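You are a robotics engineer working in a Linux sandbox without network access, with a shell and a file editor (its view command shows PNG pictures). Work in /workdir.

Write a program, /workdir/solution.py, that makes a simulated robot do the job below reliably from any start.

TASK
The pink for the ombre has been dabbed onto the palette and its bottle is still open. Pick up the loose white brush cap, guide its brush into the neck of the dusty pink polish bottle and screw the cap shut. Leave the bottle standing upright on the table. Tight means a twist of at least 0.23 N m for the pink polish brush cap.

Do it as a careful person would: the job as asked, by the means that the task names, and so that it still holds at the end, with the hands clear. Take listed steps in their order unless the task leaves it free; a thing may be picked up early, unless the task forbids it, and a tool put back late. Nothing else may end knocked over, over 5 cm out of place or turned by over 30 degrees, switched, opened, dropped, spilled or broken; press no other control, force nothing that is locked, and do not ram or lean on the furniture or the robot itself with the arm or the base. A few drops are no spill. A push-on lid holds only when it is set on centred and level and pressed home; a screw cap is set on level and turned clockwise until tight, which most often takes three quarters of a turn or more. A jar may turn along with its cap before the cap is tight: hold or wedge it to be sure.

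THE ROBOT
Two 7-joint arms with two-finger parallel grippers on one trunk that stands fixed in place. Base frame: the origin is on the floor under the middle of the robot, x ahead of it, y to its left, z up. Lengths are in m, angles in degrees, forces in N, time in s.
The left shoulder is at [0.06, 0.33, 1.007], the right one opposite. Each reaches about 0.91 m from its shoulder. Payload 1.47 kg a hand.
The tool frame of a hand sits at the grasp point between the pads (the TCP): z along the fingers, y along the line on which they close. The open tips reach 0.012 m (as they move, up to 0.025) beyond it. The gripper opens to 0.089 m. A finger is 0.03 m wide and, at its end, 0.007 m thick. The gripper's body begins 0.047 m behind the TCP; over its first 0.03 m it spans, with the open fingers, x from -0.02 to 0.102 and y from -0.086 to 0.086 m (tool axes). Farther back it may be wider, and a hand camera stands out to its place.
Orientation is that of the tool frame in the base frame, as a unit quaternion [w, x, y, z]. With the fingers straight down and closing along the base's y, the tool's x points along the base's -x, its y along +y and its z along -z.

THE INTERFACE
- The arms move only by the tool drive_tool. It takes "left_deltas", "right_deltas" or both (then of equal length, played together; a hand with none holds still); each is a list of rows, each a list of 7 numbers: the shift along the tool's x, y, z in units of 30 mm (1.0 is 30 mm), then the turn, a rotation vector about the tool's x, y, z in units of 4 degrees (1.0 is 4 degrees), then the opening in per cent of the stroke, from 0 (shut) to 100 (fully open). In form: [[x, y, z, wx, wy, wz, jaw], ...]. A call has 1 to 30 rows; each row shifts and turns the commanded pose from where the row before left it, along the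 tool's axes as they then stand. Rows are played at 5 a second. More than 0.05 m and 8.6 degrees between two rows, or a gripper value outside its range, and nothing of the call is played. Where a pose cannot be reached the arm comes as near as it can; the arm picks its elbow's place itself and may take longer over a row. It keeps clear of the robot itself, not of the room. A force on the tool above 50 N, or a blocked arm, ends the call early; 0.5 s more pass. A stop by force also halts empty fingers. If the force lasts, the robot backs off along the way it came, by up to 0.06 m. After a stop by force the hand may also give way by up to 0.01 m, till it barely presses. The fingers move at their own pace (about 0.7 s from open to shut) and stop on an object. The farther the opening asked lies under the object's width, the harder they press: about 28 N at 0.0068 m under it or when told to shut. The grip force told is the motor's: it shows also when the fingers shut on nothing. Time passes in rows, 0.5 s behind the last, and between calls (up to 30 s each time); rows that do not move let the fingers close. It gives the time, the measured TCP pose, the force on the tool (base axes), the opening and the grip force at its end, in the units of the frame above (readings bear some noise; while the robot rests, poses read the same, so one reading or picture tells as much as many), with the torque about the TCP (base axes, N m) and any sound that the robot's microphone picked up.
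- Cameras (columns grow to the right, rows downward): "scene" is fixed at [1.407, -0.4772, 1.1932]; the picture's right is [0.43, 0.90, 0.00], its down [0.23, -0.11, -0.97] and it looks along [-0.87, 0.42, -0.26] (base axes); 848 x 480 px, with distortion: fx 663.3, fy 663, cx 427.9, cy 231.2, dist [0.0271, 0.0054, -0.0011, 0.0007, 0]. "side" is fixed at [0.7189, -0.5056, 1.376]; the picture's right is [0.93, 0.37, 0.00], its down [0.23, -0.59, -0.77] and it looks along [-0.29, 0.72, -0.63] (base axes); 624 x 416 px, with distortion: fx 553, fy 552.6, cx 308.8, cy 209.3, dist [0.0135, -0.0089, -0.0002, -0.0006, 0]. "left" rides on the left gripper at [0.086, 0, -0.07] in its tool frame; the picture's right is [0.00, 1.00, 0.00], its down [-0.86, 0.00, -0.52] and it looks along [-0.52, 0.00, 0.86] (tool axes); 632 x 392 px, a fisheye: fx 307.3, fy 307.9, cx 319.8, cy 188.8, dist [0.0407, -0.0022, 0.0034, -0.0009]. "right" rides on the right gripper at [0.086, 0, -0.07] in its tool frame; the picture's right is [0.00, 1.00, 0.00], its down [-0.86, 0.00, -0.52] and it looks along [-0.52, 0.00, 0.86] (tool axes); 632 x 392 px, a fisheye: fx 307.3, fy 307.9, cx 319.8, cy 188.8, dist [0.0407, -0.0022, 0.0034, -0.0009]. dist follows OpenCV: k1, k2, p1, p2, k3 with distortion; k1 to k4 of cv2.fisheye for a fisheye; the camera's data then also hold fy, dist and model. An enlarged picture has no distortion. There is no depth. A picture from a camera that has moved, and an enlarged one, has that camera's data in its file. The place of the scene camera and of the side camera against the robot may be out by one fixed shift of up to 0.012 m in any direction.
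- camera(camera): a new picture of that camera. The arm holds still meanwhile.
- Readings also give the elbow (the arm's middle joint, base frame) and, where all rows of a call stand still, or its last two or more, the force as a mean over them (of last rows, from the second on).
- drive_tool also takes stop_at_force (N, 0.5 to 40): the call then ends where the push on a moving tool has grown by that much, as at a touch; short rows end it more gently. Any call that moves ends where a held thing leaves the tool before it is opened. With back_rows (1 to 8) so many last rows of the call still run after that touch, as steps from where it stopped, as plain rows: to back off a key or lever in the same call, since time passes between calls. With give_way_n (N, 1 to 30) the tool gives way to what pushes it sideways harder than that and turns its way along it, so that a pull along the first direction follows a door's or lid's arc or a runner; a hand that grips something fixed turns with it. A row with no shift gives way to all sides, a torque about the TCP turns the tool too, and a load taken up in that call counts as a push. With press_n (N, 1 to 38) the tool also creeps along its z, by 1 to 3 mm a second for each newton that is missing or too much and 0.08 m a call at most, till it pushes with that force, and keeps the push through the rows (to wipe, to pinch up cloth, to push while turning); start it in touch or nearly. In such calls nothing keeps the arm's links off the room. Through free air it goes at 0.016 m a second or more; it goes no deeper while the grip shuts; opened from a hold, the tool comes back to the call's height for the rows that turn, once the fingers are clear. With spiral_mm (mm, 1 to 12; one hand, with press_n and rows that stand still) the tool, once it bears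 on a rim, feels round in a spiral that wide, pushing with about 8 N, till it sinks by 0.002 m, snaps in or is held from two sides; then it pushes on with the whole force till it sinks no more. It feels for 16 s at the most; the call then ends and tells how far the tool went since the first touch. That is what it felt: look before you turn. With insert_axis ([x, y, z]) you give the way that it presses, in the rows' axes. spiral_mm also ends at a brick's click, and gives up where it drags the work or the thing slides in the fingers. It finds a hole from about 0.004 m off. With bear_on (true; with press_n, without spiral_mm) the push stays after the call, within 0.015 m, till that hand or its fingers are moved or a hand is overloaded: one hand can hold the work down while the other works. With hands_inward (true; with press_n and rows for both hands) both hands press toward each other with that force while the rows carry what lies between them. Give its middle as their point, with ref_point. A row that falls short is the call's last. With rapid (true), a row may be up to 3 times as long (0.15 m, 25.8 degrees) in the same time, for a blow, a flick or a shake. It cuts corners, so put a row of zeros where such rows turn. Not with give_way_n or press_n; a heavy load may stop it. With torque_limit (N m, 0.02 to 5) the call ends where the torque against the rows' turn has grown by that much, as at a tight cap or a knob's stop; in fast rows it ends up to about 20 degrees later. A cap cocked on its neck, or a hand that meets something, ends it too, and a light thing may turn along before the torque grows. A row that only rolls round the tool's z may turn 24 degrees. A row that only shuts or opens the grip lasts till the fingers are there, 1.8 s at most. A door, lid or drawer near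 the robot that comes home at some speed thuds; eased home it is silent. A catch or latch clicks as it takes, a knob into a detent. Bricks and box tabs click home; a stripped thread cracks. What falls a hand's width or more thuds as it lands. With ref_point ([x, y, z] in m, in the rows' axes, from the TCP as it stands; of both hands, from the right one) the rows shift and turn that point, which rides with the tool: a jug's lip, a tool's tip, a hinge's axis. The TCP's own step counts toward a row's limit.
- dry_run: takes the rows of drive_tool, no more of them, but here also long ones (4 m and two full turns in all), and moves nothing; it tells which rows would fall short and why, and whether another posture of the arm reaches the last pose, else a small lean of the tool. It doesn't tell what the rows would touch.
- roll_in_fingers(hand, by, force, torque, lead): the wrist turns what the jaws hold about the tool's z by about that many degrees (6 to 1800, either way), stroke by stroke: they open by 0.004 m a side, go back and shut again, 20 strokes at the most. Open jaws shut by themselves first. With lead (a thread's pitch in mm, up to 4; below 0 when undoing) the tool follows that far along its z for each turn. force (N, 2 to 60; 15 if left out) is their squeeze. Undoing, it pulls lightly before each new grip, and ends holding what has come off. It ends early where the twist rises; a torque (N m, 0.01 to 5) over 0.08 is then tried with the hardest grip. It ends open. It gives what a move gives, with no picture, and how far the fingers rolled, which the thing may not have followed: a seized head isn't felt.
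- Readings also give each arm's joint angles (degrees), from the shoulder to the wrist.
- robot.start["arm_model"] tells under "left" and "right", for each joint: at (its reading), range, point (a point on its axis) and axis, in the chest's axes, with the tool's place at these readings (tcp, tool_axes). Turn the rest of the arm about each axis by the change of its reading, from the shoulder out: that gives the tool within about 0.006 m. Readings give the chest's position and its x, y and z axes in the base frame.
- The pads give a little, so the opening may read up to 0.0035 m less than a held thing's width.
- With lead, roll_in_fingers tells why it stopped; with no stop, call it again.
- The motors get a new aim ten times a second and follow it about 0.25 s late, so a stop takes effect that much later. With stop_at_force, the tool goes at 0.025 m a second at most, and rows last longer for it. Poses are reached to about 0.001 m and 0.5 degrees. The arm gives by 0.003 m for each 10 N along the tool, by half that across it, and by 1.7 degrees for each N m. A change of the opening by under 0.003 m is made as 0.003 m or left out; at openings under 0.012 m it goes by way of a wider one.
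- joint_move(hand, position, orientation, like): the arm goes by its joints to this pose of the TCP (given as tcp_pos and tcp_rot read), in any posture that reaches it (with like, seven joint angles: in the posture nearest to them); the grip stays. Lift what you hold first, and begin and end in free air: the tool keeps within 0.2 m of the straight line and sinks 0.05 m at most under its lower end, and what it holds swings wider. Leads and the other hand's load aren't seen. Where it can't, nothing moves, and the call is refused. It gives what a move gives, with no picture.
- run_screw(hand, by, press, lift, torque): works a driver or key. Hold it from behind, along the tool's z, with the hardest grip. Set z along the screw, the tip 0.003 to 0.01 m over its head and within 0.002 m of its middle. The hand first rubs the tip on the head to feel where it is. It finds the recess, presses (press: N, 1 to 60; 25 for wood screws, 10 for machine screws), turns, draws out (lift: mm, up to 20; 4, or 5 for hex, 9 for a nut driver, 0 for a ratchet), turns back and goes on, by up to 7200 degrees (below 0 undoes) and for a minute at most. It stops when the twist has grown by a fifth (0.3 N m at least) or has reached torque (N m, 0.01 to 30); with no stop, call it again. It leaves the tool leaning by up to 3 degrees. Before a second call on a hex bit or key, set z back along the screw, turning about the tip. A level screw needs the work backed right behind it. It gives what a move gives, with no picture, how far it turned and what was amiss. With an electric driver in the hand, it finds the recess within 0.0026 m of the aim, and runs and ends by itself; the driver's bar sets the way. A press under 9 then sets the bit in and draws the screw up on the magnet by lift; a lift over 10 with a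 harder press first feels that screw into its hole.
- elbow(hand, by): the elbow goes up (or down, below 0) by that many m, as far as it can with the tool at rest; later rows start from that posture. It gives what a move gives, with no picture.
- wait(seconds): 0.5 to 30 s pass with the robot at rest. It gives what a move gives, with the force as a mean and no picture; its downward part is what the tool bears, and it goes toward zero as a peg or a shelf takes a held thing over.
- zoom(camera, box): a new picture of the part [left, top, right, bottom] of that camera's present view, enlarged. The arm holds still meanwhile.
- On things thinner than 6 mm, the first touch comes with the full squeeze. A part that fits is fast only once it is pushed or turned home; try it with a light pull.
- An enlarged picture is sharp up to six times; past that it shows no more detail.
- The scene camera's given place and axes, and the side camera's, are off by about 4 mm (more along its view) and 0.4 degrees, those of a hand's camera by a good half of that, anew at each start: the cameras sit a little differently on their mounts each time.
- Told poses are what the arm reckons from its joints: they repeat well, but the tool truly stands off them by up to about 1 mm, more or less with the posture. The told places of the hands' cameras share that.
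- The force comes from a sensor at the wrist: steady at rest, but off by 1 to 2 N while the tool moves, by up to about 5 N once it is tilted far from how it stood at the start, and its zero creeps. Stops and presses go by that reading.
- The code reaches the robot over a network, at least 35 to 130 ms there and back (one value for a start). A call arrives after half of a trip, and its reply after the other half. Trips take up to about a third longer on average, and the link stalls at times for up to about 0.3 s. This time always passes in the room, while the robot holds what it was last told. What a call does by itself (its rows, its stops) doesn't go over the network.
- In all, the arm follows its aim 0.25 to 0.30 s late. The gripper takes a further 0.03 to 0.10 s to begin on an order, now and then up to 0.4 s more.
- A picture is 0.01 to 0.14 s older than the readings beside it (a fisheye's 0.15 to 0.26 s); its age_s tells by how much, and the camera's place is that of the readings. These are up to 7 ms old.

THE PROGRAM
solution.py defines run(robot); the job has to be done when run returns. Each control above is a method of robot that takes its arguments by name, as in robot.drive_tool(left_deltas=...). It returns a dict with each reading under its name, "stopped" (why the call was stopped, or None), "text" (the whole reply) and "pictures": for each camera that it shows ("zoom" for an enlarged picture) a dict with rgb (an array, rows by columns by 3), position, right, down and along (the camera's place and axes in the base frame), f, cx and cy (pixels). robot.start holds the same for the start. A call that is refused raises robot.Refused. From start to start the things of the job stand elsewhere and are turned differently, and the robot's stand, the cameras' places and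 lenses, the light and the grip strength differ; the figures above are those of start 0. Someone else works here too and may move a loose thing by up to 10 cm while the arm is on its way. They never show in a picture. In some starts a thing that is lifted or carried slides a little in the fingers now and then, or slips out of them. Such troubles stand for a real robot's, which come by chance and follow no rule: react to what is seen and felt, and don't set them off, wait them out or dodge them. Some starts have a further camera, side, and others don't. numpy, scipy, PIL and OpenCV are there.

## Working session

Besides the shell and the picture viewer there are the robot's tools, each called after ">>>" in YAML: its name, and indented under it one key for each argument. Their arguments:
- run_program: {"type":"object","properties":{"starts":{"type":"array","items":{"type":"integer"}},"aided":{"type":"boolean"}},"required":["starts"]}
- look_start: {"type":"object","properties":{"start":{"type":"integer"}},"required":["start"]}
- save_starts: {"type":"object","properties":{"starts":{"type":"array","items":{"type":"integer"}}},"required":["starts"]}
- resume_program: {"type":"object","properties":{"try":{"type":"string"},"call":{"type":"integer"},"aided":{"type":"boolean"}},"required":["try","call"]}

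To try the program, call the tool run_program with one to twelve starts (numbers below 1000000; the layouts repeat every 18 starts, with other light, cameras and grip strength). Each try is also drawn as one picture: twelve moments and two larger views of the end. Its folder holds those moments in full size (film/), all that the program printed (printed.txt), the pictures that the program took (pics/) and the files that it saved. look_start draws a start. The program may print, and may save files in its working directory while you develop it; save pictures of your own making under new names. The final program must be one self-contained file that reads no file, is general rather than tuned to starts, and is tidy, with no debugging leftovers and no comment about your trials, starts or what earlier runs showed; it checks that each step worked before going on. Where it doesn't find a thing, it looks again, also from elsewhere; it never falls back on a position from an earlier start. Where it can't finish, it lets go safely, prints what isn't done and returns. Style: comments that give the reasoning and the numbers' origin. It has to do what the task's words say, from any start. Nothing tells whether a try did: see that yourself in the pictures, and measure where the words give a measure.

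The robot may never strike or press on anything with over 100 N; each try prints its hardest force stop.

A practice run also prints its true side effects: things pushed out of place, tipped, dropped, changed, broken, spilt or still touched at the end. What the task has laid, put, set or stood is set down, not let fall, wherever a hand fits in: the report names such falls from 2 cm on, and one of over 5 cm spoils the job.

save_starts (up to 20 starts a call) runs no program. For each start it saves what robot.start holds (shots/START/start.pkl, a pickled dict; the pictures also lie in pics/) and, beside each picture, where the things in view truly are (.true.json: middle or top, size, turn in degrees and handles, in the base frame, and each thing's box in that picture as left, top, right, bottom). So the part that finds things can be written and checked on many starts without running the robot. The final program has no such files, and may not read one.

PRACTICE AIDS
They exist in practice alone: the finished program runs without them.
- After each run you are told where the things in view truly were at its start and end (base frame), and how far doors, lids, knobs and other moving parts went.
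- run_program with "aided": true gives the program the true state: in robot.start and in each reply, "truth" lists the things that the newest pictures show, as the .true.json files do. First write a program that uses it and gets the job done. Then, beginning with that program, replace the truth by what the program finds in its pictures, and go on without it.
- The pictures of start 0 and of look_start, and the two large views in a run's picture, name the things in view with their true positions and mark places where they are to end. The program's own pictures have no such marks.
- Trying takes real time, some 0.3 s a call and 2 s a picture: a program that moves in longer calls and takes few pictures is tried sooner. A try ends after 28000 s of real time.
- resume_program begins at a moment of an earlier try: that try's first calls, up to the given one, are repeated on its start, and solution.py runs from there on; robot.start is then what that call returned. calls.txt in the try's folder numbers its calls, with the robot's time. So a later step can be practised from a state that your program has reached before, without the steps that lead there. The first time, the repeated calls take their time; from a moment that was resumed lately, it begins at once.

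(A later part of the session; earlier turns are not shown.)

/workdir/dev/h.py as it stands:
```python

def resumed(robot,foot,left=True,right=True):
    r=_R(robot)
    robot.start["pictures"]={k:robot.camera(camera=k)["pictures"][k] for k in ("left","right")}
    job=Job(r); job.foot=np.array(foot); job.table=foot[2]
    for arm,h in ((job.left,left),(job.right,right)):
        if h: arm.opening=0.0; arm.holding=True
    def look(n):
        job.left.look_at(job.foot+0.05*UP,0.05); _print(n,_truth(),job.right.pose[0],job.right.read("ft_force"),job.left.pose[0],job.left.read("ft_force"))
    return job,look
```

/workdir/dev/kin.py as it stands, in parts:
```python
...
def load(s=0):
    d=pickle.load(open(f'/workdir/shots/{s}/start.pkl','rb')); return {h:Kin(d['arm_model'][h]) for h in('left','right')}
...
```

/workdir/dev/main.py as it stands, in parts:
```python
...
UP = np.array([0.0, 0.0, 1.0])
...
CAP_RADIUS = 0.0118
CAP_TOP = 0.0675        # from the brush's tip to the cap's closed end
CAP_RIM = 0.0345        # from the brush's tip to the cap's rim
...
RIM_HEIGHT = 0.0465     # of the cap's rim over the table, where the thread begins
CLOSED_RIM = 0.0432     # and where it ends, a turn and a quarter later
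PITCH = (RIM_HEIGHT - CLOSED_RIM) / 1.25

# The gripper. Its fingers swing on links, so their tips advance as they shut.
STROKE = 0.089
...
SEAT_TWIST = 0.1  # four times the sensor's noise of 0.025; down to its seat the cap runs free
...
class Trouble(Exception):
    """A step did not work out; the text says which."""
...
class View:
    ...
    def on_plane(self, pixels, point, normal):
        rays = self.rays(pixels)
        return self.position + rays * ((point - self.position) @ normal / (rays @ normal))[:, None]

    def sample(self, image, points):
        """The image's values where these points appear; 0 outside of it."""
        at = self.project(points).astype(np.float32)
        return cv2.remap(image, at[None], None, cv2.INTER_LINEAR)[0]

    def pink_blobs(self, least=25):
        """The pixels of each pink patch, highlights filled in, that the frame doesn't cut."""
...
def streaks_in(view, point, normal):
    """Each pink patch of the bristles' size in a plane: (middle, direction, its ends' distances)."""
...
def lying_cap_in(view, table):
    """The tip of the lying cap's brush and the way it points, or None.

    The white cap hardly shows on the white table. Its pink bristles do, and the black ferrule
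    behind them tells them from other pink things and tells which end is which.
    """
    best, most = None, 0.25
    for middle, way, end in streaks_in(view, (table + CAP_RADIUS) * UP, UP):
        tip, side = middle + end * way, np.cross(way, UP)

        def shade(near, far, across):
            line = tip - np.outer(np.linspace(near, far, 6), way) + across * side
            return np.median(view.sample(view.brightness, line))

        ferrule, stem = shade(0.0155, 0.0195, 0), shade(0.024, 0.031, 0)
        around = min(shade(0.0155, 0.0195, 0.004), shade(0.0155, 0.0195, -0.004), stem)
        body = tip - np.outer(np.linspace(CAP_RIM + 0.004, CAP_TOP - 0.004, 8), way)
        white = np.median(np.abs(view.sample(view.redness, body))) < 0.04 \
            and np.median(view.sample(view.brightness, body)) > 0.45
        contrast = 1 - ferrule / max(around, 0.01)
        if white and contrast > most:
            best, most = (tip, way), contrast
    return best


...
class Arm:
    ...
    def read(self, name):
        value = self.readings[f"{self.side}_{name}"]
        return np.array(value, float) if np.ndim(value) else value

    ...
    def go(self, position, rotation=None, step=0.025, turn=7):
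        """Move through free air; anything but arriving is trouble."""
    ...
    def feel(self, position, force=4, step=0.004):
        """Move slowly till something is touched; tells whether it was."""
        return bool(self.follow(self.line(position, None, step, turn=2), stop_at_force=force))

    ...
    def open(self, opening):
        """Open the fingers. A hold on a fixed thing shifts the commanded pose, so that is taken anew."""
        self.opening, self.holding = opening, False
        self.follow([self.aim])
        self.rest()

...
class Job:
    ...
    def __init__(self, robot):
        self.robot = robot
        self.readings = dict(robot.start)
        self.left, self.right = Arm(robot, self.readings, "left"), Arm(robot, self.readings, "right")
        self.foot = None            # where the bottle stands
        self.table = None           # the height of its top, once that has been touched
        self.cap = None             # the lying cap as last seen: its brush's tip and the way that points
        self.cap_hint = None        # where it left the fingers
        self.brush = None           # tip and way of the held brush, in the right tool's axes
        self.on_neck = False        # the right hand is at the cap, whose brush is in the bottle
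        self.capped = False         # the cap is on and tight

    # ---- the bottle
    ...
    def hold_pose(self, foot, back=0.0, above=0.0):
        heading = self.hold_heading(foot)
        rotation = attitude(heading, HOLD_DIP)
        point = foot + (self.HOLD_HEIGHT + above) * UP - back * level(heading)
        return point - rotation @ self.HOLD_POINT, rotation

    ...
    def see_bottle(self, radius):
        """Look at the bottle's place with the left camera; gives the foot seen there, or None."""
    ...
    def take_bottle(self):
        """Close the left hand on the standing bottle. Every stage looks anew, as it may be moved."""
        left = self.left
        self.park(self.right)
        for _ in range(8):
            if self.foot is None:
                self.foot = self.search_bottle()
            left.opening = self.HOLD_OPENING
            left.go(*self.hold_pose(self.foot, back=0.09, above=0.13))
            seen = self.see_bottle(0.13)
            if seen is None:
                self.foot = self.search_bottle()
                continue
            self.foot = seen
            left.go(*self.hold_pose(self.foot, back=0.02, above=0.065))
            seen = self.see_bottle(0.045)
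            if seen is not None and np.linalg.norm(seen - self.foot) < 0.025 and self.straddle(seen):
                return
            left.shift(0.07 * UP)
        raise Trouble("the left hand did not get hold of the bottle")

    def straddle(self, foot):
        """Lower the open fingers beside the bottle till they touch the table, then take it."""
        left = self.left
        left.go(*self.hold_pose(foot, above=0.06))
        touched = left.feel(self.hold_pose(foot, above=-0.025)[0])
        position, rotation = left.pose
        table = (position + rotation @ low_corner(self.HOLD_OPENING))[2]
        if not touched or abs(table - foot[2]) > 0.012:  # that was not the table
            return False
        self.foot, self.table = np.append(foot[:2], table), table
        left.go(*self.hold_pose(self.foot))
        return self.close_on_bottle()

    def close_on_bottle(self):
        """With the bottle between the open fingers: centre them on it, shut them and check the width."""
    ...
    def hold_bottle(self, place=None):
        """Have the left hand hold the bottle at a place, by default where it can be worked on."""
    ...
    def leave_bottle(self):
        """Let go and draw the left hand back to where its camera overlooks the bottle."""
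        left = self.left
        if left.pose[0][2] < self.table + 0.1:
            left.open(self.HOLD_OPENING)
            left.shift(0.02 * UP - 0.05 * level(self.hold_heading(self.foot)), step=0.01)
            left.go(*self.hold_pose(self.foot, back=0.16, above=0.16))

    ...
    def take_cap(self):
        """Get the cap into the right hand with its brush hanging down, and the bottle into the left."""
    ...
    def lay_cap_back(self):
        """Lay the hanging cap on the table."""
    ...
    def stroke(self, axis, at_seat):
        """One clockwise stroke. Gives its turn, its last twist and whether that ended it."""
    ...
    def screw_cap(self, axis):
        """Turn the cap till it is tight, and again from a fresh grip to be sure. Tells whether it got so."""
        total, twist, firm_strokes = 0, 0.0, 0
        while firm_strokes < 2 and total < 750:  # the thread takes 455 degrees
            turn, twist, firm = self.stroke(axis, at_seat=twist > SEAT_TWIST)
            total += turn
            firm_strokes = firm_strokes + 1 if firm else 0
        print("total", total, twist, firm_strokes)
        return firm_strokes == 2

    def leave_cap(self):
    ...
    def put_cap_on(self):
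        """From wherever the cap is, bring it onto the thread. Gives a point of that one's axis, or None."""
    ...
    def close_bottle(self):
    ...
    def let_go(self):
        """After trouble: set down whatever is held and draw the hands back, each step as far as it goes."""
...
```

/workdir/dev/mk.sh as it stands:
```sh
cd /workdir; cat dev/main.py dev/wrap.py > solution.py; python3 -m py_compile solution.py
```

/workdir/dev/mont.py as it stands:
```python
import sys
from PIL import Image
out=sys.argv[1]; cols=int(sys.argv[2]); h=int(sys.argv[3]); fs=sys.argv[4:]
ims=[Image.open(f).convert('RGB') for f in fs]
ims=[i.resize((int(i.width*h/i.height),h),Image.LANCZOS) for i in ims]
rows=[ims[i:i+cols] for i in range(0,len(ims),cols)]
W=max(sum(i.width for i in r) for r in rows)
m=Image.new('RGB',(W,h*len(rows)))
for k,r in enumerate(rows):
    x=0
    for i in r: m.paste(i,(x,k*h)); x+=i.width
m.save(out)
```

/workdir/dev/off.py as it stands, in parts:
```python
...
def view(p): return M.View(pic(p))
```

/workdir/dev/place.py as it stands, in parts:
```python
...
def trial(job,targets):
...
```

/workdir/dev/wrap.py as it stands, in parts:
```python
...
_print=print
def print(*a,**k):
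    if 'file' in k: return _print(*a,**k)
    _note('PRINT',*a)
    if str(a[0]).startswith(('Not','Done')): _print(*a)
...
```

View /workdir/runs/031_start55/film.png

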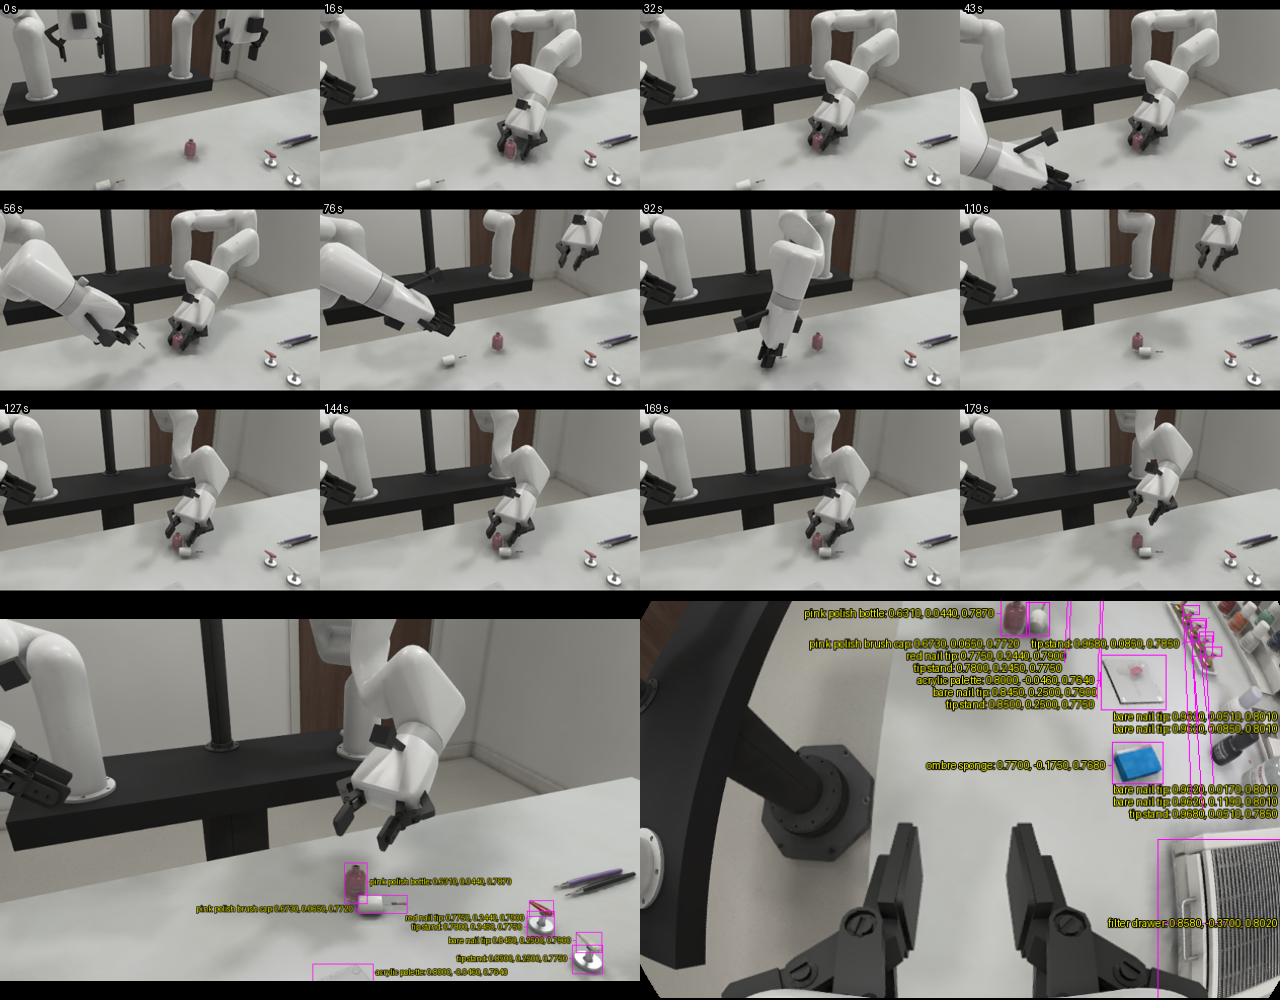

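```bash
cd /workdir; python3 - <<'E'
p='dev/main.py'; s=open(p).read()
def rep(a,b):
    global s
    assert s.count(a)==1,(s.count(a),a)
    s=s.replace(a,b)
rep('''        for _ in range(8):
            if self.foot is None:''','''        for back in (0.0, 0.05) * 4:  # a finger may land on the lying cap; coming from behind, it pushes that aside
            if self.foot is None:''')
rep("and self.straddle(seen):","and self.straddle(seen, back):")
rep('''    def straddle(self, foot):
        """Lower the open fingers beside the bottle till they touch the table, then take it."""
        left = self.left
        left.go(*self.hold_pose(foot, above=0.06))
        touched = left.feel(self.hold_pose(foot, above=-0.025)[0])
''','''    def straddle(self, foot, back):
        """Lower the open fingers beside or behind the bottle till they touch the table, then take it."""
        left = self.left
        left.go(*self.hold_pose(foot, back, above=0.06))
        touched = left.feel(self.hold_pose(foot, back, above=-0.025)[0])
''')
rep('''        left.go(*self.hold_pose(self.foot))
        return self.close_on_bottle()
''','''        left.go(*self.hold_pose(self.foot, back))
        if back and left.feel(self.hold_pose(self.foot)[0]):
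            return False
        return self.close_on_bottle()
''')
open(p,'w').write(s)
E
grep -n "" runs/031_start55/calls.txt | sed -n 75,100p | tr '\n' ';'; cat > dev/t2.py <<'E'

def run(robot):
    job,look=resumed(robot,[0.6325,0.0415,0.7605],False,False)
    job.hold_bottle(); look('held')
    job.take_cap(); look('taken')
    job.lay_cap_back()
    trial(job,[((0.50,-0.10),-100),((0.52,0.2),200),((0.72,-0.27),-30)])
    job.leave_bottle()
E
cat dev/main.py dev/wrap.py dev/h.py dev/place.py dev/t2.py > solution.py
```

```text
75:75 104.0 s drive_tool;76:76 104.8 s drive_tool;77:77 106.4 s drive_tool;78:78 109.6 s drive_tool;79:79 110.4 s drive_tool;80:80 112.8 s drive_tool;81:81 112.8 s zoom;82:82 114.3 s drive_tool;83:83 114.3 s zoom;84:84 115.2 s drive_tool;85:85 118.5 s drive_tool;86:86 119.7 s drive_tool;87:87 121.2 s drive_tool;88:88 121.3 s zoom;89:89 122.8 s drive_tool;90:90 122.8 s zoom;91:91 123.6 s drive_tool;92:92 127.0 s drive_tool;93:93 128.2 s drive_tool;94:94 129.7 s drive_tool;95:95 129.8 s zoom;96:96 131.2 s drive_tool;97:97 131.2 s zoom;98:98 132.1 s drive_tool;99:99 135.4 s drive_tool;100:100 136.6 s drive_tool;
```

>>> resume_program:
  try: "031_start55"
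  call: 79
  aided: true

```text
start 55: the program ran to its end; ended at 783 s after 564 calls; force stops 0; side effects: none; picture: runs/032_start55/film.png
truly, at the start (base frame, m): pink polish bottle middle [0.674, 0.062, 0.787], turned 91.0 degrees; red nail tip middle [0.775, 0.244, 0.79], turned -170.0 degrees; dotting tool middle [0.723, 0.39, 0.764], turned 179.0 degrees; tip stand middle [0.78, 0.245, 0.775], turned -170.0 degrees; liner brush middle [0.74, 0.395, 0.764], turned -178.0 degrees; bare nail tip middle [0.845, 0.25, 0.79], turned 175.0 degrees; tip stand middle [0.85, 0.25, 0.775], turned 175.0 degrees; pink polish brush cap middle [0.71, -0.165, 0.772], turned 90.0 degrees; long timer button middle [0.94, 0.36, 0.865], slid to -0.0 (shut 0.0, open 0.003); ombre sponge middle [0.77, -0.175, 0.768]; gel pot lid middle [0.95, 0.24, 0.785], turned -80.0 degrees; medium timer button middle [0.94, 0.448, 0.865], slid to -0.0 (shut 0.0, open 0.003); sweater gel pot middle [0.95, 0.24, 0.774], turned -80.0 degrees; short timer button middle [0.94, 0.475, 0.865], slid to -0.0 (shut 0.0, open 0.003); acrylic palette middle [0.8, -0.046, 0.764], turned -82.0 degrees; ombre nail tip middle [0.963, 0.152, 0.801], turned -176.0 degrees
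truly, at the end (base frame, m): pink polish bottle middle [0.643, 0.051, 0.787], turned 101.0 degrees; pink polish brush cap middle [0.737, -0.28, 0.772], turned 59.0 degrees; dotting tool middle [0.723, 0.39, 0.764], turned 179.0 degrees; liner brush middle [0.74, 0.395, 0.764], turned -178.0 degrees; red nail tip middle [0.775, 0.244, 0.79], turned -170.0 degrees; tip stand middle [0.78, 0.245, 0.775], turned -170.0 degrees; ombre sponge middle [0.77, -0.175, 0.768]; purple gel nail tip middle [0.769, -0.524, 0.79], turned 170.0 degrees; filter drawer middle [0.858, -0.37, 0.802], slid to -0.0 (shut 0.0, open 0.132); bare nail tip middle [0.845, 0.25, 0.79], turned 175.0 degrees; pleated filter middle [0.873, -0.37, 0.806], turned -90.0 degrees; tip stand middle [0.775, -0.525, 0.775], turned 170.0 degrees; tip stand middle [0.85, 0.25, 0.775], turned 175.0 degrees; collector fan middle [0.874, -0.37, 0.782], turned to 0.0 degrees (shut 0.0, open 360.0); dust collector middle [0.885, -0.37, 0.793], turned -90.0 degrees; long timer button middle [0.94, 0.36, 0.865], slid to -0.0 (shut 0.0, open 0.003)
truly, parts that move: long timer button slides from 0 (shut) to 3 (open) mm: -0 at the start, -0 to -0 on the way, -0 at the end; medium timer button slides from 0 (shut) to 3 (open) mm: -0 at the start, -0 to -0 on the way, -0 at the end; short timer button slides from 0 (shut) to 3 (open) mm: -0 at the start, -0 to -0 on the way, -0 at the end; filter drawer slides from 0 (shut) to 132 (open) mm: -0 at the start, -0 to -0 on the way, -0 at the end; pump dish slides from 0 (shut) to 6 (open) mm: -0 at the start, -0 to -0 on the way, -0 at the end; collector fan turns from 0 (shut) to 360 (open) degrees: 0 at the start, 0 to 0 on the way, 0 at the end; dryer fan turns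 from 0 (shut) to 360 (open) degrees: 0 at the start, 0 to 0 on the way, 0 at the end; collector switch slides from 0 (shut) to 16 (open) mm: 0 at the start, 0 to 0 on the way, 0 at the end
held bottle=[0.633, 0.045, 0.788] yaw 90.0 tilt 0 cap=[0.681, 0.06, 0.772] yaw 154.0 tilt 91 [ 0.5603 -0.3199  0.9701] [-3.4  0.6 -0.3] [0.627  0.0524 0.7866] [ 0.  -2.2  1.4]
taken bottle=[0.632, 0.044, 0.788] yaw 92.0 tilt 0 cap=[0.645, -0.092, 0.831] yaw 60.0 tilt 1 [ 0.6455 -0.1085  0.8598] [-2.2  0.3 -0.6] [0.6266 0.052  0.7869] [-0.1 -2.2  1.5]
(0.5, -0.1) -100 placed taken 103 [0.6375 0.0444 0.7607]
(0.52, 0.2) 200 placed taken 79 [0.6423 0.0472 0.7604]
(0.72, -0.27) -30 placed TROUBLE the right hand did not get hold of the cap 141 [0.6448 0.0482 0.7604]
```

```bash
cd /workdir; d=$(ls -d runs/032*); grep -nE "^(=====|> (grab|lay|carry|recover|straddle)|< (grab|lay_cap_h|search|take_cap|straddle))|TROUBLE|left the tool" $d/dev.log | cut -c1-150
```

```text
14:> straddle [0.6346 0.0449 0.7605] 0.0
17:< straddle False foot [0.6371 0.0407 0.7605]
27:> straddle [0.6353 0.0448 0.7605] 0.05
40:< straddle True foot [0.6337 0.0424 0.7606]
53:< search_cap (array([0.6953, 0.0939, 0.7724]), array([ 0.3876,  0.9218, -0.    ])) foot [0.6337 0.0424 0.7606]
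56:> lay_cap_handy 0
58:> carry_bottle [0.6337 0.1428]
90:> grab_cap ('right', np.float64(67.19339663021591), 70, 0, 1)
101:< grab_cap True foot [0.6363 0.1446 0.7606]
114:< lay_cap_handy True foot [0.6363 0.1446 0.7606]
131:> straddle [0.6385 0.147  0.7606] 0.0
143:< straddle True foot [0.6382 0.146  0.7605]
145:> carry_bottle [0.63   0.04   0.7605]
161:> grab_cap ('right', np.float64(90.0), 40, 0, 1)
172:< grab_cap True foot [0.6334 0.0421 0.7605]
178:< take_cap None foot [0.6334 0.0421 0.7605]
180:> lay_cap_back
194:=========== PLACE (0.5, -0.1) -100
213:< search_cap (array([ 0.6454, -0.0526,  0.7723]), array([0.0066, 1.    , 0.    ])) foot [0.6334 0.0421 0.7605]
215:> grab_cap ('right', np.float64(89.62379298355708), 90, 0, 1)
226:< grab_cap True foot [0.6334 0.0421 0.7605]
254:> straddle [0.636  0.0446 0.7605] 0.0
266:< straddle True foot [0.6346 0.0436 0.7602]
269:=========== TAKE
299:< search_cap (array([ 0.4871, -0.1606,  0.772 ]), array([-0.1867, -0.9824,  0.    ])) foot [0.6346 0.0436 0.7602]
302:> lay_cap_handy 0
316:> grab_cap ('right', np.float64(79.24193942377588), 90, 0, -1)
321:< grab_cap False foot [0.6346 0.0436 0.7602]
325:< lay_cap_handy False foot [0.6346 0.0436 0.7602]
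354:< search_cap (array([ 0.4904, -0.1584,  0.772 ]), array([-0.1419, -0.9899,  0.    ])) foot [0.6346 0.0436 0.7602]
357:> lay_cap_handy 0
367:> grab_cap ('right', np.float64(81.84109435839068), 90, 0, -1)
372:< grab_cap False foot [0.6346 0.0436 0.7602]
376:< lay_cap_handy False foot [0.6346 0.0436 0.7602]
405:< search_cap (array([ 0.4902, -0.1584,  0.772 ]), array([-0.1495, -0.9888,  0.    ])) foot [0.6346 0.0436 0.7602]
408:> lay_cap_handy 1
420:> grab_cap ('right', np.float64(81.39949408415058), 70, 0, -1)
431:< grab_cap True foot [0.6346 0.0436 0.7602]
445:< lay_cap_handy True foot [0.6346 0.0436 0.7602]
462:> straddle [0.6366 0.0462 0.7602] 0.0
474:< straddle True foot [0.6375 0.0444 0.7607]
477:> grab_cap ('right', np.float64(90.00000000000001), 40, 0, 1)
488:< grab_cap True foot [0.6375 0.0444 0.7607]
494:< take_cap None foot [0.6375 0.0444 0.7607]
495:> lay_cap_back
509:=========== PLACE (0.52, 0.2) 200
528:< search_cap (array([ 0.6467, -0.0483,  0.7725]), array([ 0.0236,  0.9997, -0.    ])) foot [0.6375 0.0444 0.7607]
535:> grab_cap ('left', np.float64(-91.35488616445917), 70, 0, -1)
546:< grab_cap True foot [0.6375 0.0444 0.7607]
574:> straddle [0.6393 0.0469 0.7607] 0.0
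586:< straddle True foot [0.6404 0.0467 0.7604]
589:=========== TAKE
644:< search_cap (array([0.4659, 0.1809, 0.7722]), array([-0.9496, -0.3134,  0.    ])) foot [0.6404 0.0467 0.7604]
647:> lay_cap_handy 0
664:> grab_cap ('left', np.float64(18.26172713946911), 70, 0, -1)
675:< grab_cap True foot [0.6404 0.0467 0.7604]
688:< lay_cap_handy True foot [0.6404 0.0467 0.7604]
705:> straddle [0.6422 0.0487 0.7604] 0.0
717:< straddle True foot [0.6423 0.0472 0.7604]
720:> grab_cap ('right', np.float64(90.00000000000001), 40, 0, 1)
731:< grab_cap True foot [0.6423 0.0472 0.7604]
737:< take_cap None foot [0.6423 0.0472 0.7604]
738:> lay_cap_back
752:=========== PLACE (0.72, -0.27) -30
771:< search_cap (array([ 0.6455, -0.0467,  0.7722]), array([ 0.0142,  0.9999, -0.    ])) foot [0.6423 0.0472 0.7604]
773:> grab_cap ('right', np.float64(89.1877839338711), 90, 0, 1)
784:< grab_cap True foot [0.6423 0.0472 0.7604]
812:> straddle [0.6445 0.0502 0.7604] 0.0
824:< straddle True foot [0.6448 0.0482 0.7604]
827:=========== TAKE
835:< search_cap (array([ 0.766 , -0.296 ,  0.7722]), array([ 0.8807, -0.4737,  0.    ])) foot [0.6448 0.0482 0.7604]
838:> lay_cap_handy 0
852:> grab_cap ('right', np.float64(-28.27725656169607), 90, 0, 1)
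857:< grab_cap False foot [0.6448 0.0482 0.7604]
862:< lay_cap_handy False foot [0.6448 0.0482 0.7604]
869:< search_cap (array([ 0.7661, -0.2962,  0.7722]), array([ 0.8811, -0.4729, -0.    ])) foot [0.6448 0.0482 0.7604]
872:> lay_cap_handy 0
882:> grab_cap ('right', np.float64(-28.225134917387575), 90, 0, 1)
887:< grab_cap False foot [0.6448 0.0482 0.7604]
892:< lay_cap_handy False foot [0.6448 0.0482 0.7604]
899:< search_cap (array([ 0.766 , -0.2958,  0.7722]), array([ 0.8816, -0.472 , -0.    ])) foot [0.6448 0.0482 0.7604]
902:> lay_cap_handy 1
914:> grab_cap ('right', np.float64(-28.164073447251628), 70, 0, 1)
919:< grab_cap False foot [0.6448 0.0482 0.7604]
924:< lay_cap_handy False foot [0.6448 0.0482 0.7604]
931:< search_cap (array([ 0.7659, -0.2958,  0.7722]), array([ 0.8863, -0.4632, -0.    ])) foot [0.6448 0.0482 0.7604]
934:> lay_cap_handy 1
946:> grab_cap ('right', np.float64(-27.594139389303205), 70, 0, 1)
951:< grab_cap False foot [0.6448 0.0482 0.7604]
956:< lay_cap_handy False foot [0.6448 0.0482 0.7604]
963:< search_cap (array([ 0.7661, -0.296 ,  0.7722]), array([ 0.8816, -0.472 , -0.    ])) foot [0.6448 0.0482 0.7604]
966:> lay_cap_handy 2
980:> grab_cap ('right', np.float64(-28.16527584130006), 55, 0, 1)
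985:< grab_cap False foot [0.6448 0.0482 0.7604]
990:< lay_cap_handy False foot [0.6448 0.0482 0.7604]
997:< search_cap (array([ 0.7657, -0.2959,  0.7722]), array([ 0.8837, -0.468 ,  0.    ])) foot [0.6448 0.0482 0.7604]
1000:> lay_cap_handy 2
1014:> grab_cap ('right', np.float64(-27.902019964067584), 55, 0, 1)
1019:< grab_cap False foot [0.6448 0.0482 0.7604]
1024:< lay_cap_handy False foot [0.6448 0.0482 0.7604]
1031:< search_cap (array([ 0.7663, -0.296 ,  0.7722]), array([ 0.8834, -0.4685, -0.    ])) foot [0.6448 0.0482 0.7604]
1034:> lay_cap_handy 3
1050:> grab_cap ('right', np.float64(-27.93886865279149), 90, 0, 1)
1055:< grab_cap False foot [0.6448 0.0482 0.7604]
1060:< lay_cap_handy False foot [0.6448 0.0482 0.7604]
1067:< search_cap (array([ 0.7662, -0.2961,  0.7722]), array([ 0.8884, -0.4591,  0.    ])) foot [0.6448 0.0482 0.7604]
1070:> lay_cap_handy 3
1086:> grab_cap ('right', np.float64(-27.329990261484774), 90, 0, 1)
1091:< grab_cap False foot [0.6448 0.0482 0.7604]
1096:< lay_cap_handy False foot [0.6448 0.0482 0.7604]
1103:< search_cap (array([ 0.7659, -0.2958,  0.7722]), array([ 0.8798, -0.4754, -0.    ])) foot [0.6448 0.0482 0.7604]
1106:> lay_cap_handy 4
1124:> grab_cap ('right', np.float64(-28.382555594571897), 70, 0, 1)
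1129:< grab_cap False foot [0.6448 0.0482 0.7604]
1134:< lay_cap_handy False foot [0.6448 0.0482 0.7604]
1141:< search_cap (array([ 0.766 , -0.296 ,  0.7722]), array([ 0.8812, -0.4728,  0.    ])) foot [0.6448 0.0482 0.7604]
1144:> lay_cap_handy 4
1162:> grab_cap ('right', np.float64(-28.217505107986774), 70, 0, 1)
1167:< grab_cap False foot [0.6448 0.0482 0.7604]
1172:< lay_cap_handy False foot [0.6448 0.0482 0.7604]
1173:< take_cap TROUBLE the right hand did not get hold of the cap
```

```bash
cd /workdir; d=$(ls -d runs/032*); sed -n '316,321p;420,431p;852,857p;980,985p' $d/dev.log | cut -c1-200; python3 - <<'E'
import glob,json,numpy as np
fs=sorted(glob.glob('/workdir/runs/032*/pics/*_zoom.json'))
sel=[]
for f in fs:
    j=json.load(open(f)); p=np.array(j['position'])
    if p[2]<0.975 and p[1]<-0.15 and p[0]>0.66 or (p[0]<0.53 and p[1]<0 and p[2]<0.97): print(f[-14:],p,j['f'])
E
```

```text
> grab_cap ('right', np.float64(79.24193942377588), 90, 0, -1)
  #154 t=323.4 right n=10 p=[0.4979, -0.1065, 0.8761] F=[-0.1, 0.0, -0.4] w=0.0365 g=0.1 q=[ 157  -17 -128  120  -17   51  -39]
  #155 zoom right bottle=[0.634, 0.045, 0.787] yaw 93.0 tilt 0 cap=[0.496, -0.121, 0.772] yaw -11.0 tilt 91
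lying_cap_in -> None
  #156 t=324.2 right n=1 p=[0.4974, -0.1068, 0.8869] F=[0.4, -0.5, -0.3] w=0.0365 g=0.1 q=[ 156  -15 -126  119  -16   53  -40]
< grab_cap False foot [0.6346 0.0436 0.7602]
> grab_cap ('right', np.float64(81.39949408415058), 70, 0, -1)
  #192 t=344.4 right n=10 p=[0.4991, -0.1066, 0.88] F=[-1.1, -0.2, -0.6] w=0.0365 g=0.1 q=[ 137  -12 -114  131   11   34  -69]
  #193 zoom right bottle=[0.634, 0.045, 0.787] yaw 93.0 tilt 0 cap=[0.496, -0.121, 0.772] yaw -11.0 tilt 91
lying_cap_in -> (array([ 0.4908, -0.1541,  0.772 ]), array([-0.1662, -0.9861, -0.    ]))
  #194 t=346.6 right n=3 p=[0.5005, -0.1012, 0.8304] F=[-1.3, 0.2, -0.5] w=0.0365 g=0.1 q=[ 147  -20 -124  132    2   26  -62]
  #195 zoom right bottle=[0.634, 0.045, 0.787] yaw 93.0 tilt 0 cap=[0.496, -0.121, 0.772] yaw -11.0 tilt 91
lying_cap_in -> (array([ 0.4908, -0.1541,  0.772 ]), array([-0.1619, -0.9868,  0.    ]))
  #196 t=347.5 right n=1 p=[0.4997, -0.1014, 0.8201] F=[-1.1, 0.2, -0.5] w=0.0365 g=0.0 q=[ 148  -22 -126  133    0   24  -62]
  #197 t=349.7 right n=8 p=[0.5005, -0.1013, 0.7903] F=[-1.1, 0.0, -0.7] w=0.0365 g=0.1 q=[ 153  -26 -131  133   -4   20  -59]
  #198 t=350.9 right n=1 p=[0.5005, -0.1014, 0.7905] F=[-0.9, 0.0, -0.4] w=0.0232 g=28.3 q=[ 153  -26 -131  133   -4   20  -59]
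  #199 t=351.9 right n=2 p=[0.5005, -0.1014, 0.7905] F=[-1.0, 0.1, -0.4] w=0.0232 g=27.6 q=[ 153  -26 -131  133   -4   20  -59]
< grab_cap True foot [0.6346 0.0436 0.7602]
> grab_cap ('right', np.float64(-28.27725656169607), 90, 0, 1)
  #403 t=656.0 right n=18 p=[0.7176, -0.2695, 0.8768] F=[0.1, -0.7, -0.3] w=0.0365 g=0.1 q=[ 152  -60 -118   67  -51   80   57]
  #404 zoom right bottle=[0.643, 0.051, 0.787] yaw 101.0 tilt 0 cap=[0.737, -0.28, 0.772] yaw 59.0 tilt 91
lying_cap_in -> None
  #405 t=656.8 right n=1 p=[0.7175, -0.2699, 0.8874] F=[0.2, -0.1, -0.5] w=0.0365 g=0.0 q=[ 152  -59 -117   66  -51   81   56]
< grab_cap False foot [0.6448 0.0482 0.7604]
> grab_cap ('right', np.float64(-28.16527584130006), 55, 0, 1)
  #439 t=709.3 right n=17 p=[0.7134, -0.2663, 0.8811] F=[1.3, -1.3, -2.5] w=0.0365 g=0.1 q=[ 136  -56 -106  102  -95   66   90]
  #440 zoom right bottle=[0.643, 0.051, 0.787] yaw 101.0 tilt 0 cap=[0.737, -0.28, 0.772] yaw 59.0 tilt 91
lying_cap_in -> None
  #441 t=711.0 right n=1 p=[0.7142, -0.2672, 0.8909] F=[1.0, -1.5, -2.9] w=0.0365 g=0.0 q=[ 136  -55 -105  101  -94   67   89]
< grab_cap False foot [0.6448 0.0482 0.7604]
/282_zoom.json [ 0.5143 -0.0223  0.9455] 786.8
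/302_zoom.json [ 0.5113 -0.0191  0.9461] 786.8
/327_zoom.json [ 0.5094 -0.046   0.9252] 1106.9
/562_zoom.json [ 0.7924 -0.3105  0.9472] 651.0
/572_zoom.json [ 0.7936 -0.3109  0.9461] 650.7
/584_zoom.json [ 0.7652 -0.2949  0.9749] 771.3
/642_zoom.json [ 0.7937 -0.3119  0.9461] 651.0
/658_zoom.json [ 0.7932 -0.311   0.9453] 651.0
```

```bash
cd /workdir; d=$(ls -d runs/032*); python3 dev/mont.py /tmp/m.png 2 500 $d/pics/{282,327,562,584}_zoom.png; cat dev/off.py
```

```text
import sys,json,glob,numpy as np
sys.path.insert(0,'/workdir/dev')
from PIL import Image
import main as M
np.set_printoptions(suppress=True,precision=4,linewidth=200)
def pic(p):
    d=json.load(open(p.replace('.png','.json'))); d['rgb']=np.array(Image.open(p).convert('RGB')); return d
def view(p): return M.View(pic(p))
```

View /tmp/m.png

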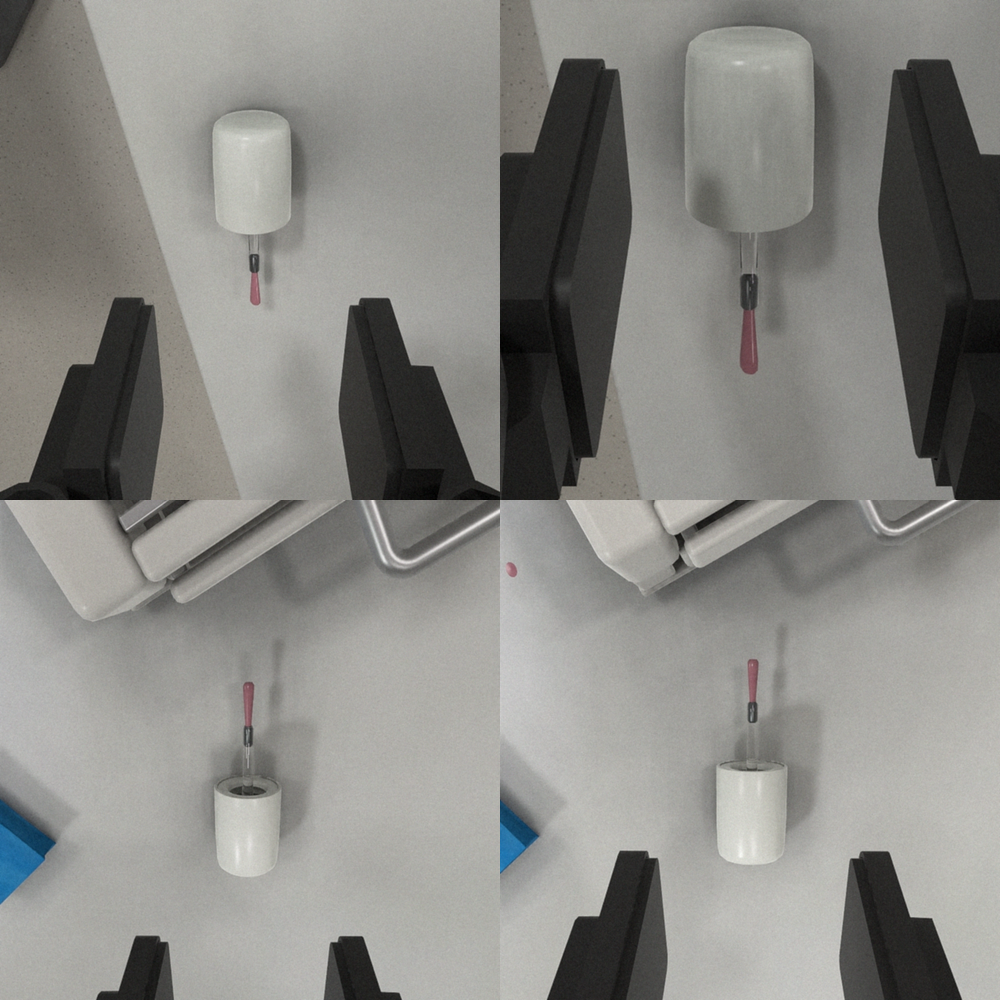

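```bash
cd /workdir; cat > /tmp/dbg.py <<'E'
exec(open('/workdir/dev/off.py').read())
from main import *
d=glob.glob('/workdir/runs/032*')[0]
for n in (282,327,562,584):
    v=view(f'{d}/pics/{n}_zoom.png'); print(n,lying_cap_in(v,0.7604))
    for pixels in v.pink_blobs():
        pts=v.on_plane(pixels,(0.7604+CAP_RADIUS)*UP,UP); m=pts.mean(0); D=np.linalg.svd(pts-m,full_matrices=False)[2]
        print('  blob',len(pixels),np.ptp((pts-m)@D[:2].T,axis=0),np.median(v.redness[pixels[:,1],pixels[:,0]]))
    mask = ((v.redness > 0.07) & (v.blueness > -0.01)).astype(np.uint8)
    k,lab,st,c=cv2.connectedComponentsWithStats(mask)
    for i in range(1,k):
        if st[i,4]>20: print('  raw',st[i],np.median(v.redness[lab==i]),np.median(v.blueness[lab==i]))
E
python3 /tmp/dbg.py
```

```text
282 None
  blob 427 [0.0138 0.0033] 0.16160221
  raw [316 344  13  42 427] 0.16160221 0.03730126
327 (array([ 0.4908, -0.154 ,  0.7722]), array([-0.1619, -0.9868,  0.    ]))
  blob 1513 [0.0138 0.0034] 0.17504323
  raw [ 303  391   23   82 1513] 0.17504323 0.03430415
562 None
  blob 622 [0.014  0.0034] 0.16103044
  raw [307 230  14  57 622] 0.16103044 0.034723356
584 None
  blob 598 [0.0138 0.0034] 0.16737367
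  blob 189 [0.0043 0.003 ] 0.14075182
  raw [  8  79  14  18 189] 0.14075182 0.038968984
  raw [313 201  14  55 598] 0.16737367 0.033932906
```

```bash
cd /workdir; cat >> /tmp/dbg.py <<'E'
    for middle, way, end in streaks_in(v, (0.7604 + CAP_RADIUS) * UP, UP):
        tip, side = middle + end * way, np.cross(way, UP)
        def shade(near, far, across):
            line = tip - np.outer(np.linspace(near, far, 6), way) + across * side
            return v.sample(v.brightness, line)
        body = tip - np.outer(np.linspace(CAP_RIM + 0.004, CAP_TOP - 0.004, 8), way)
        print('   ',way,'ferrule',shade(0.0155, 0.0195, 0),'stem',np.median(shade(0.024, 0.031, 0)),np.median(shade(0.0155, 0.0195, 0.004)),np.median(shade(0.0155, 0.0195, -0.004)),np.median(v.sample(v.redness, body)),np.median(v.sample(v.brightness, body)))
        print('      across',[round(float(np.median(shade(0.0155, 0.0195, a))),2) for a in np.arange(-0.002,0.0021,0.0004)])
E
python3 /tmp/dbg.py | grep -v -E "raw|blob"
```

```text
282 None
    [ 0.1603  0.9871 -0.    ] ferrule [1.0498 1.057  1.05   1.0451 1.0519 1.0618] stem 1.0426166 1.030298 1.0506592 -0.00066018186 1.0280521
      across [1.05, 1.06, 1.05, 1.05, 1.05, 1.05, 1.05, 1.06, 1.05, 1.06, 1.06]
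    [-0.1603 -0.9871  0.    ] ferrule [0.4594 0.4778 0.5248 0.6407 0.7042 0.667 ] stem 0.8550713 0.9772768 0.7516779 -0.00411768 1.1553242
      across [0.81, 0.57, 0.41, 0.39, 0.45, 0.58, 0.53, 0.37, 0.43, 0.71, 0.92]
327 (array([ 0.4908, -0.154 ,  0.7722]), array([-0.1619, -0.9868,  0.    ]))
    [ 0.1619  0.9868 -0.    ] ferrule [0.9201 0.9183 0.9267 0.9238 0.9253 0.9121] stem 0.9039349 0.9106275 0.93906045 0.0 0.0
      across [0.91, 0.92, 0.92, 0.91, 0.93, 0.92, 0.93, 0.92, 0.92, 0.92, 0.91]
    [-0.1619 -0.9868  0.    ] ferrule [0.4539 0.4338 0.4684 0.5302 0.5053 0.4442] stem 0.7665651 0.8582827 0.75979114 -0.006231385 1.0192492
      across [0.8, 0.55, 0.38, 0.38, 0.37, 0.46, 0.45, 0.35, 0.39, 0.64, 0.8]
562 None
    [-0.8728  0.488   0.    ] ferrule [0.7941 0.7864 0.7928 0.7732 0.7624 0.784 ] stem 0.7691277 0.85095525 0.8496506 0.006820255 0.6266818
      across [0.82, 0.82, 0.81, 0.79, 0.78, 0.79, 0.77, 0.77, 0.77, 0.78, 0.78]
    [ 0.8728 -0.488  -0.    ] ferrule [0.6758 0.6669 0.684  0.6372 0.5618 0.5436] stem 0.7570857 0.77748996 0.817136 -0.0002835735 1.1631017
      across [0.8, 0.67, 0.47, 0.48, 0.66, 0.65, 0.48, 0.34, 0.39, 0.58, 0.74]
584 None
    [-0.8711  0.4912  0.    ] ferrule [0.8178 0.8156 0.8051 0.7957 0.7956 0.8119] stem 0.7490945 0.8050804 0.8302238 0.0006574087 0.6360246
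      across [0.81, 0.81, 0.81, 0.81, 0.8, 0.81, 0.8, 0.8, 0.8, 0.8, 0.79]
    [ 0.8711 -0.4912 -0.    ] ferrule [0.5253 0.5706 0.5721 0.6179 0.6342 0.5971] stem 0.6463722 0.81593204 0.7712637 -0.001626601 1.118501
      across [0.8, 0.65, 0.44, 0.46, 0.59, 0.58, 0.47, 0.35, 0.37, 0.56, 0.78]
```

```bash
cd /workdir; cat > /tmp/reg.py <<'E'
exec(open('/workdir/dev/off.py').read())
from main import *
from multiprocessing import Pool
import cv2; cv2.setNumThreads(1)
def f(p):
    v=view(p); out=[]
    for middle, way, end in streaks_in(v, (0.76 + CAP_RADIUS) * UP, UP):
        tip, side = middle + end * way, np.cross(way, UP)
        def shade(near, far, across):
            line = tip - np.outer(np.linspace(near, far, 6), way) + across * side
            return np.median(v.sample(v.brightness, line))
        body = tip - np.outer(np.linspace(CAP_RIM + 0.004, CAP_TOP - 0.004, 8), way)
        around = min(shade(0.0155, 0.0195, 0.004), shade(0.0155, 0.0195, -0.004), shade(0.024, 0.031, 0))
        white = np.median(np.abs(v.sample(v.redness, body))) < 0.04 and np.median(v.sample(v.brightness, body)) > 0.45
        old=1-shade(0.0155,0.0195,0)/max(around,0.01)
        new=1-min(shade(0.0155,0.0195,a) for a in (-0.001,-0.0005,0,0.0005,0.001))/max(around,0.01)
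        if white: out.append((p[14:],round(float(old),2),round(float(new),2),np.round(tip,3),np.round(way,2)))
    return out
fs=[p for r in ('018','020','021','026','027','030','032') for p in sorted(glob.glob(f'/workdir/runs/{r}_*/pics/*_zoom.png'))]
print(len(fs))
with Pool(4) as P: R=[x for o in P.map(f,fs,8) for x in o]
import pickle; pickle.dump(R,open('/tmp/reg.pkl','wb'))
new=np.array([r[2] for r in R]); old=np.array([r[1] for r in R])
print(np.histogram(old,np.arange(-0.2,0.81,0.05))[0]); print(np.histogram(new,np.arange(-0.2,0.81,0.05))[0])
for r in R:
    if 0.12<r[2]<0.42: print(r)
E
nproc; time python3 /tmp/reg.py
```

```text
2
705
[ 0  3 23 67 54  6  3  7  6  6 13 51 42 44  9  6  3  1  0  0]
[ 0  2 15 45 77  6  1  1  0  2  6  3  3 47 79 48  7  2  0  0]
('021_start25/pics/115_zoom.png', -0.06, 0.33, array([ 0.547, -0.128,  0.772]), array([ 0.33, -0.94,  0.  ]))
('021_start25/pics/116_zoom.png', -0.07, 0.29, array([ 0.548, -0.129,  0.772]), array([ 0.33, -0.94,  0.  ]))
('021_start25/pics/117_zoom.png', -0.06, 0.29, array([ 0.548, -0.128,  0.772]), array([ 0.33, -0.94,  0.  ]))
('021_start29/pics/004_zoom.png', 0.16, 0.17, array([ 0.711, -0.152,  0.772]), array([ 0.01, -1.  , -0.  ]))
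('021_start55/pics/004_zoom.png', 0.38, 0.39, array([ 0.713, -0.137,  0.772]), array([-0.01,  1.  ,  0.  ]))
('030_start29/pics/722_zoom.png', 0.03, 0.31, array([ 0.615, -0.058,  0.772]), array([ 0.46, -0.89, -0.  ]))
('030_start29/pics/723_zoom.png', 0.01, 0.34, array([ 0.615, -0.058,  0.772]), array([ 0.46, -0.89, -0.  ]))
('032_start55/pics/266_zoom.png', 0.21, 0.3, array([ 0.49 , -0.152,  0.772]), array([-0.18, -0.98,  0.  ]))
('032_start55/pics/286_zoom.png', 0.19, 0.35, array([ 0.49 , -0.152,  0.772]), array([-0.19, -0.98,  0.  ]))
('032_start55/pics/287_zoom.png', 0.16, 0.32, array([ 0.49 , -0.152,  0.772]), array([-0.18, -0.98,  0.  ]))
('032_start55/pics/306_zoom.png', 0.21, 0.35, array([ 0.49 , -0.153,  0.772]), array([-0.18, -0.98,  0.  ]))
('032_start55/pics/307_zoom.png', 0.17, 0.32, array([ 0.49 , -0.153,  0.772]), array([-0.18, -0.98, -0.  ]))
real	0m18.071s
user	0m31.097s
sys	0m3.394s
```

```bash
cd /workdir; python3 - <<'E'
p='dev/main.py'; s=open(p).read()
def rep(a,b):
    global s
    assert s.count(a)==1,(s.count(a),a)
    s=s.replace(a,b)
rep('''        ferrule, stem = shade(0.0155, 0.0195, 0), shade(0.024, 0.031, 0)
        around = min(shade(0.0155, 0.0195, 0.004), shade(0.0155, 0.0195, -0.004), stem)
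''','''        # The ferrule is glossy, so its darkest line counts.
        ferrule = min(shade(0.0155, 0.0195, across) for across in np.linspace(-0.001, 0.001, 5))
        around = min(shade(0.0155, 0.0195, 0.004), shade(0.0155, 0.0195, -0.004), shade(0.024, 0.031, 0))
''')
rep('''    best, most = None, 0.25
''','''    best, most = None, 0.25  # the ferrule is darker than its surround by 0.3 to 0.7, shadows by under 0.2
''')
rep('''        self.capped = False         # the cap is on and tight
''','''        self.screwed = 0            # by how much it has been turned
        self.capped = False         # the cap is on and tight
''')
rep('''        total, twist, firm_strokes = 0, 0.0, 0
        while firm_strokes < 2 and total < 750:  # the thread takes 455 degrees
            turn, twist, firm = self.stroke(axis, at_seat=twist > SEAT_TWIST)
            total += turn
            firm_strokes = firm_strokes + 1 if firm else 0
        print("total", total, twist, firm_strokes)
        return firm_strokes == 2
''','''        limit, twist, firm_strokes = self.screwed + THREAD + 300, 0.0, 0
        while firm_strokes < 2 and self.screwed < limit:
            turn, twist, firm = self.stroke(axis, at_seat=twist > SEAT_TWIST)
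            self.screwed += turn
            firm_strokes = firm_strokes + 1 if firm else 0
        print("total", self.screwed, twist, firm_strokes)
        if self.screwed < 270:  # three quarters of a turn, the least that a cap takes
            raise Trouble("the cap jammed at the start of its thread and is not shut")
        return firm_strokes == 2
''')
rep('''CLOSED_RIM = 0.0432     # and where it ends, a turn and a quarter later
PITCH = (RIM_HEIGHT - CLOSED_RIM) / 1.25
''','''CLOSED_RIM = 0.0432     # and where it ends
THREAD = 450            # the turn between the two
PITCH = (RIM_HEIGHT - CLOSED_RIM) * 360 / THREAD
''')
open(p,'w').write(s)
E
cat > dev/t2.py <<'E'

def run(robot):
    job,look=resumed(robot,[0.6325,0.0415,0.7605])
    job.let_go(); look('let go 1')
    axis=job.put_cap_on(); look('on')
    job.let_go(); look('let go 2')
    job.leave_bottle()
    job.close_bottle()
    job.leave_bottle()
    _print(job.see_bottle(0.06))
E
cat dev/main.py dev/wrap.py dev/h.py dev/place.py dev/t2.py > solution.py
```

```text
(no output)
```

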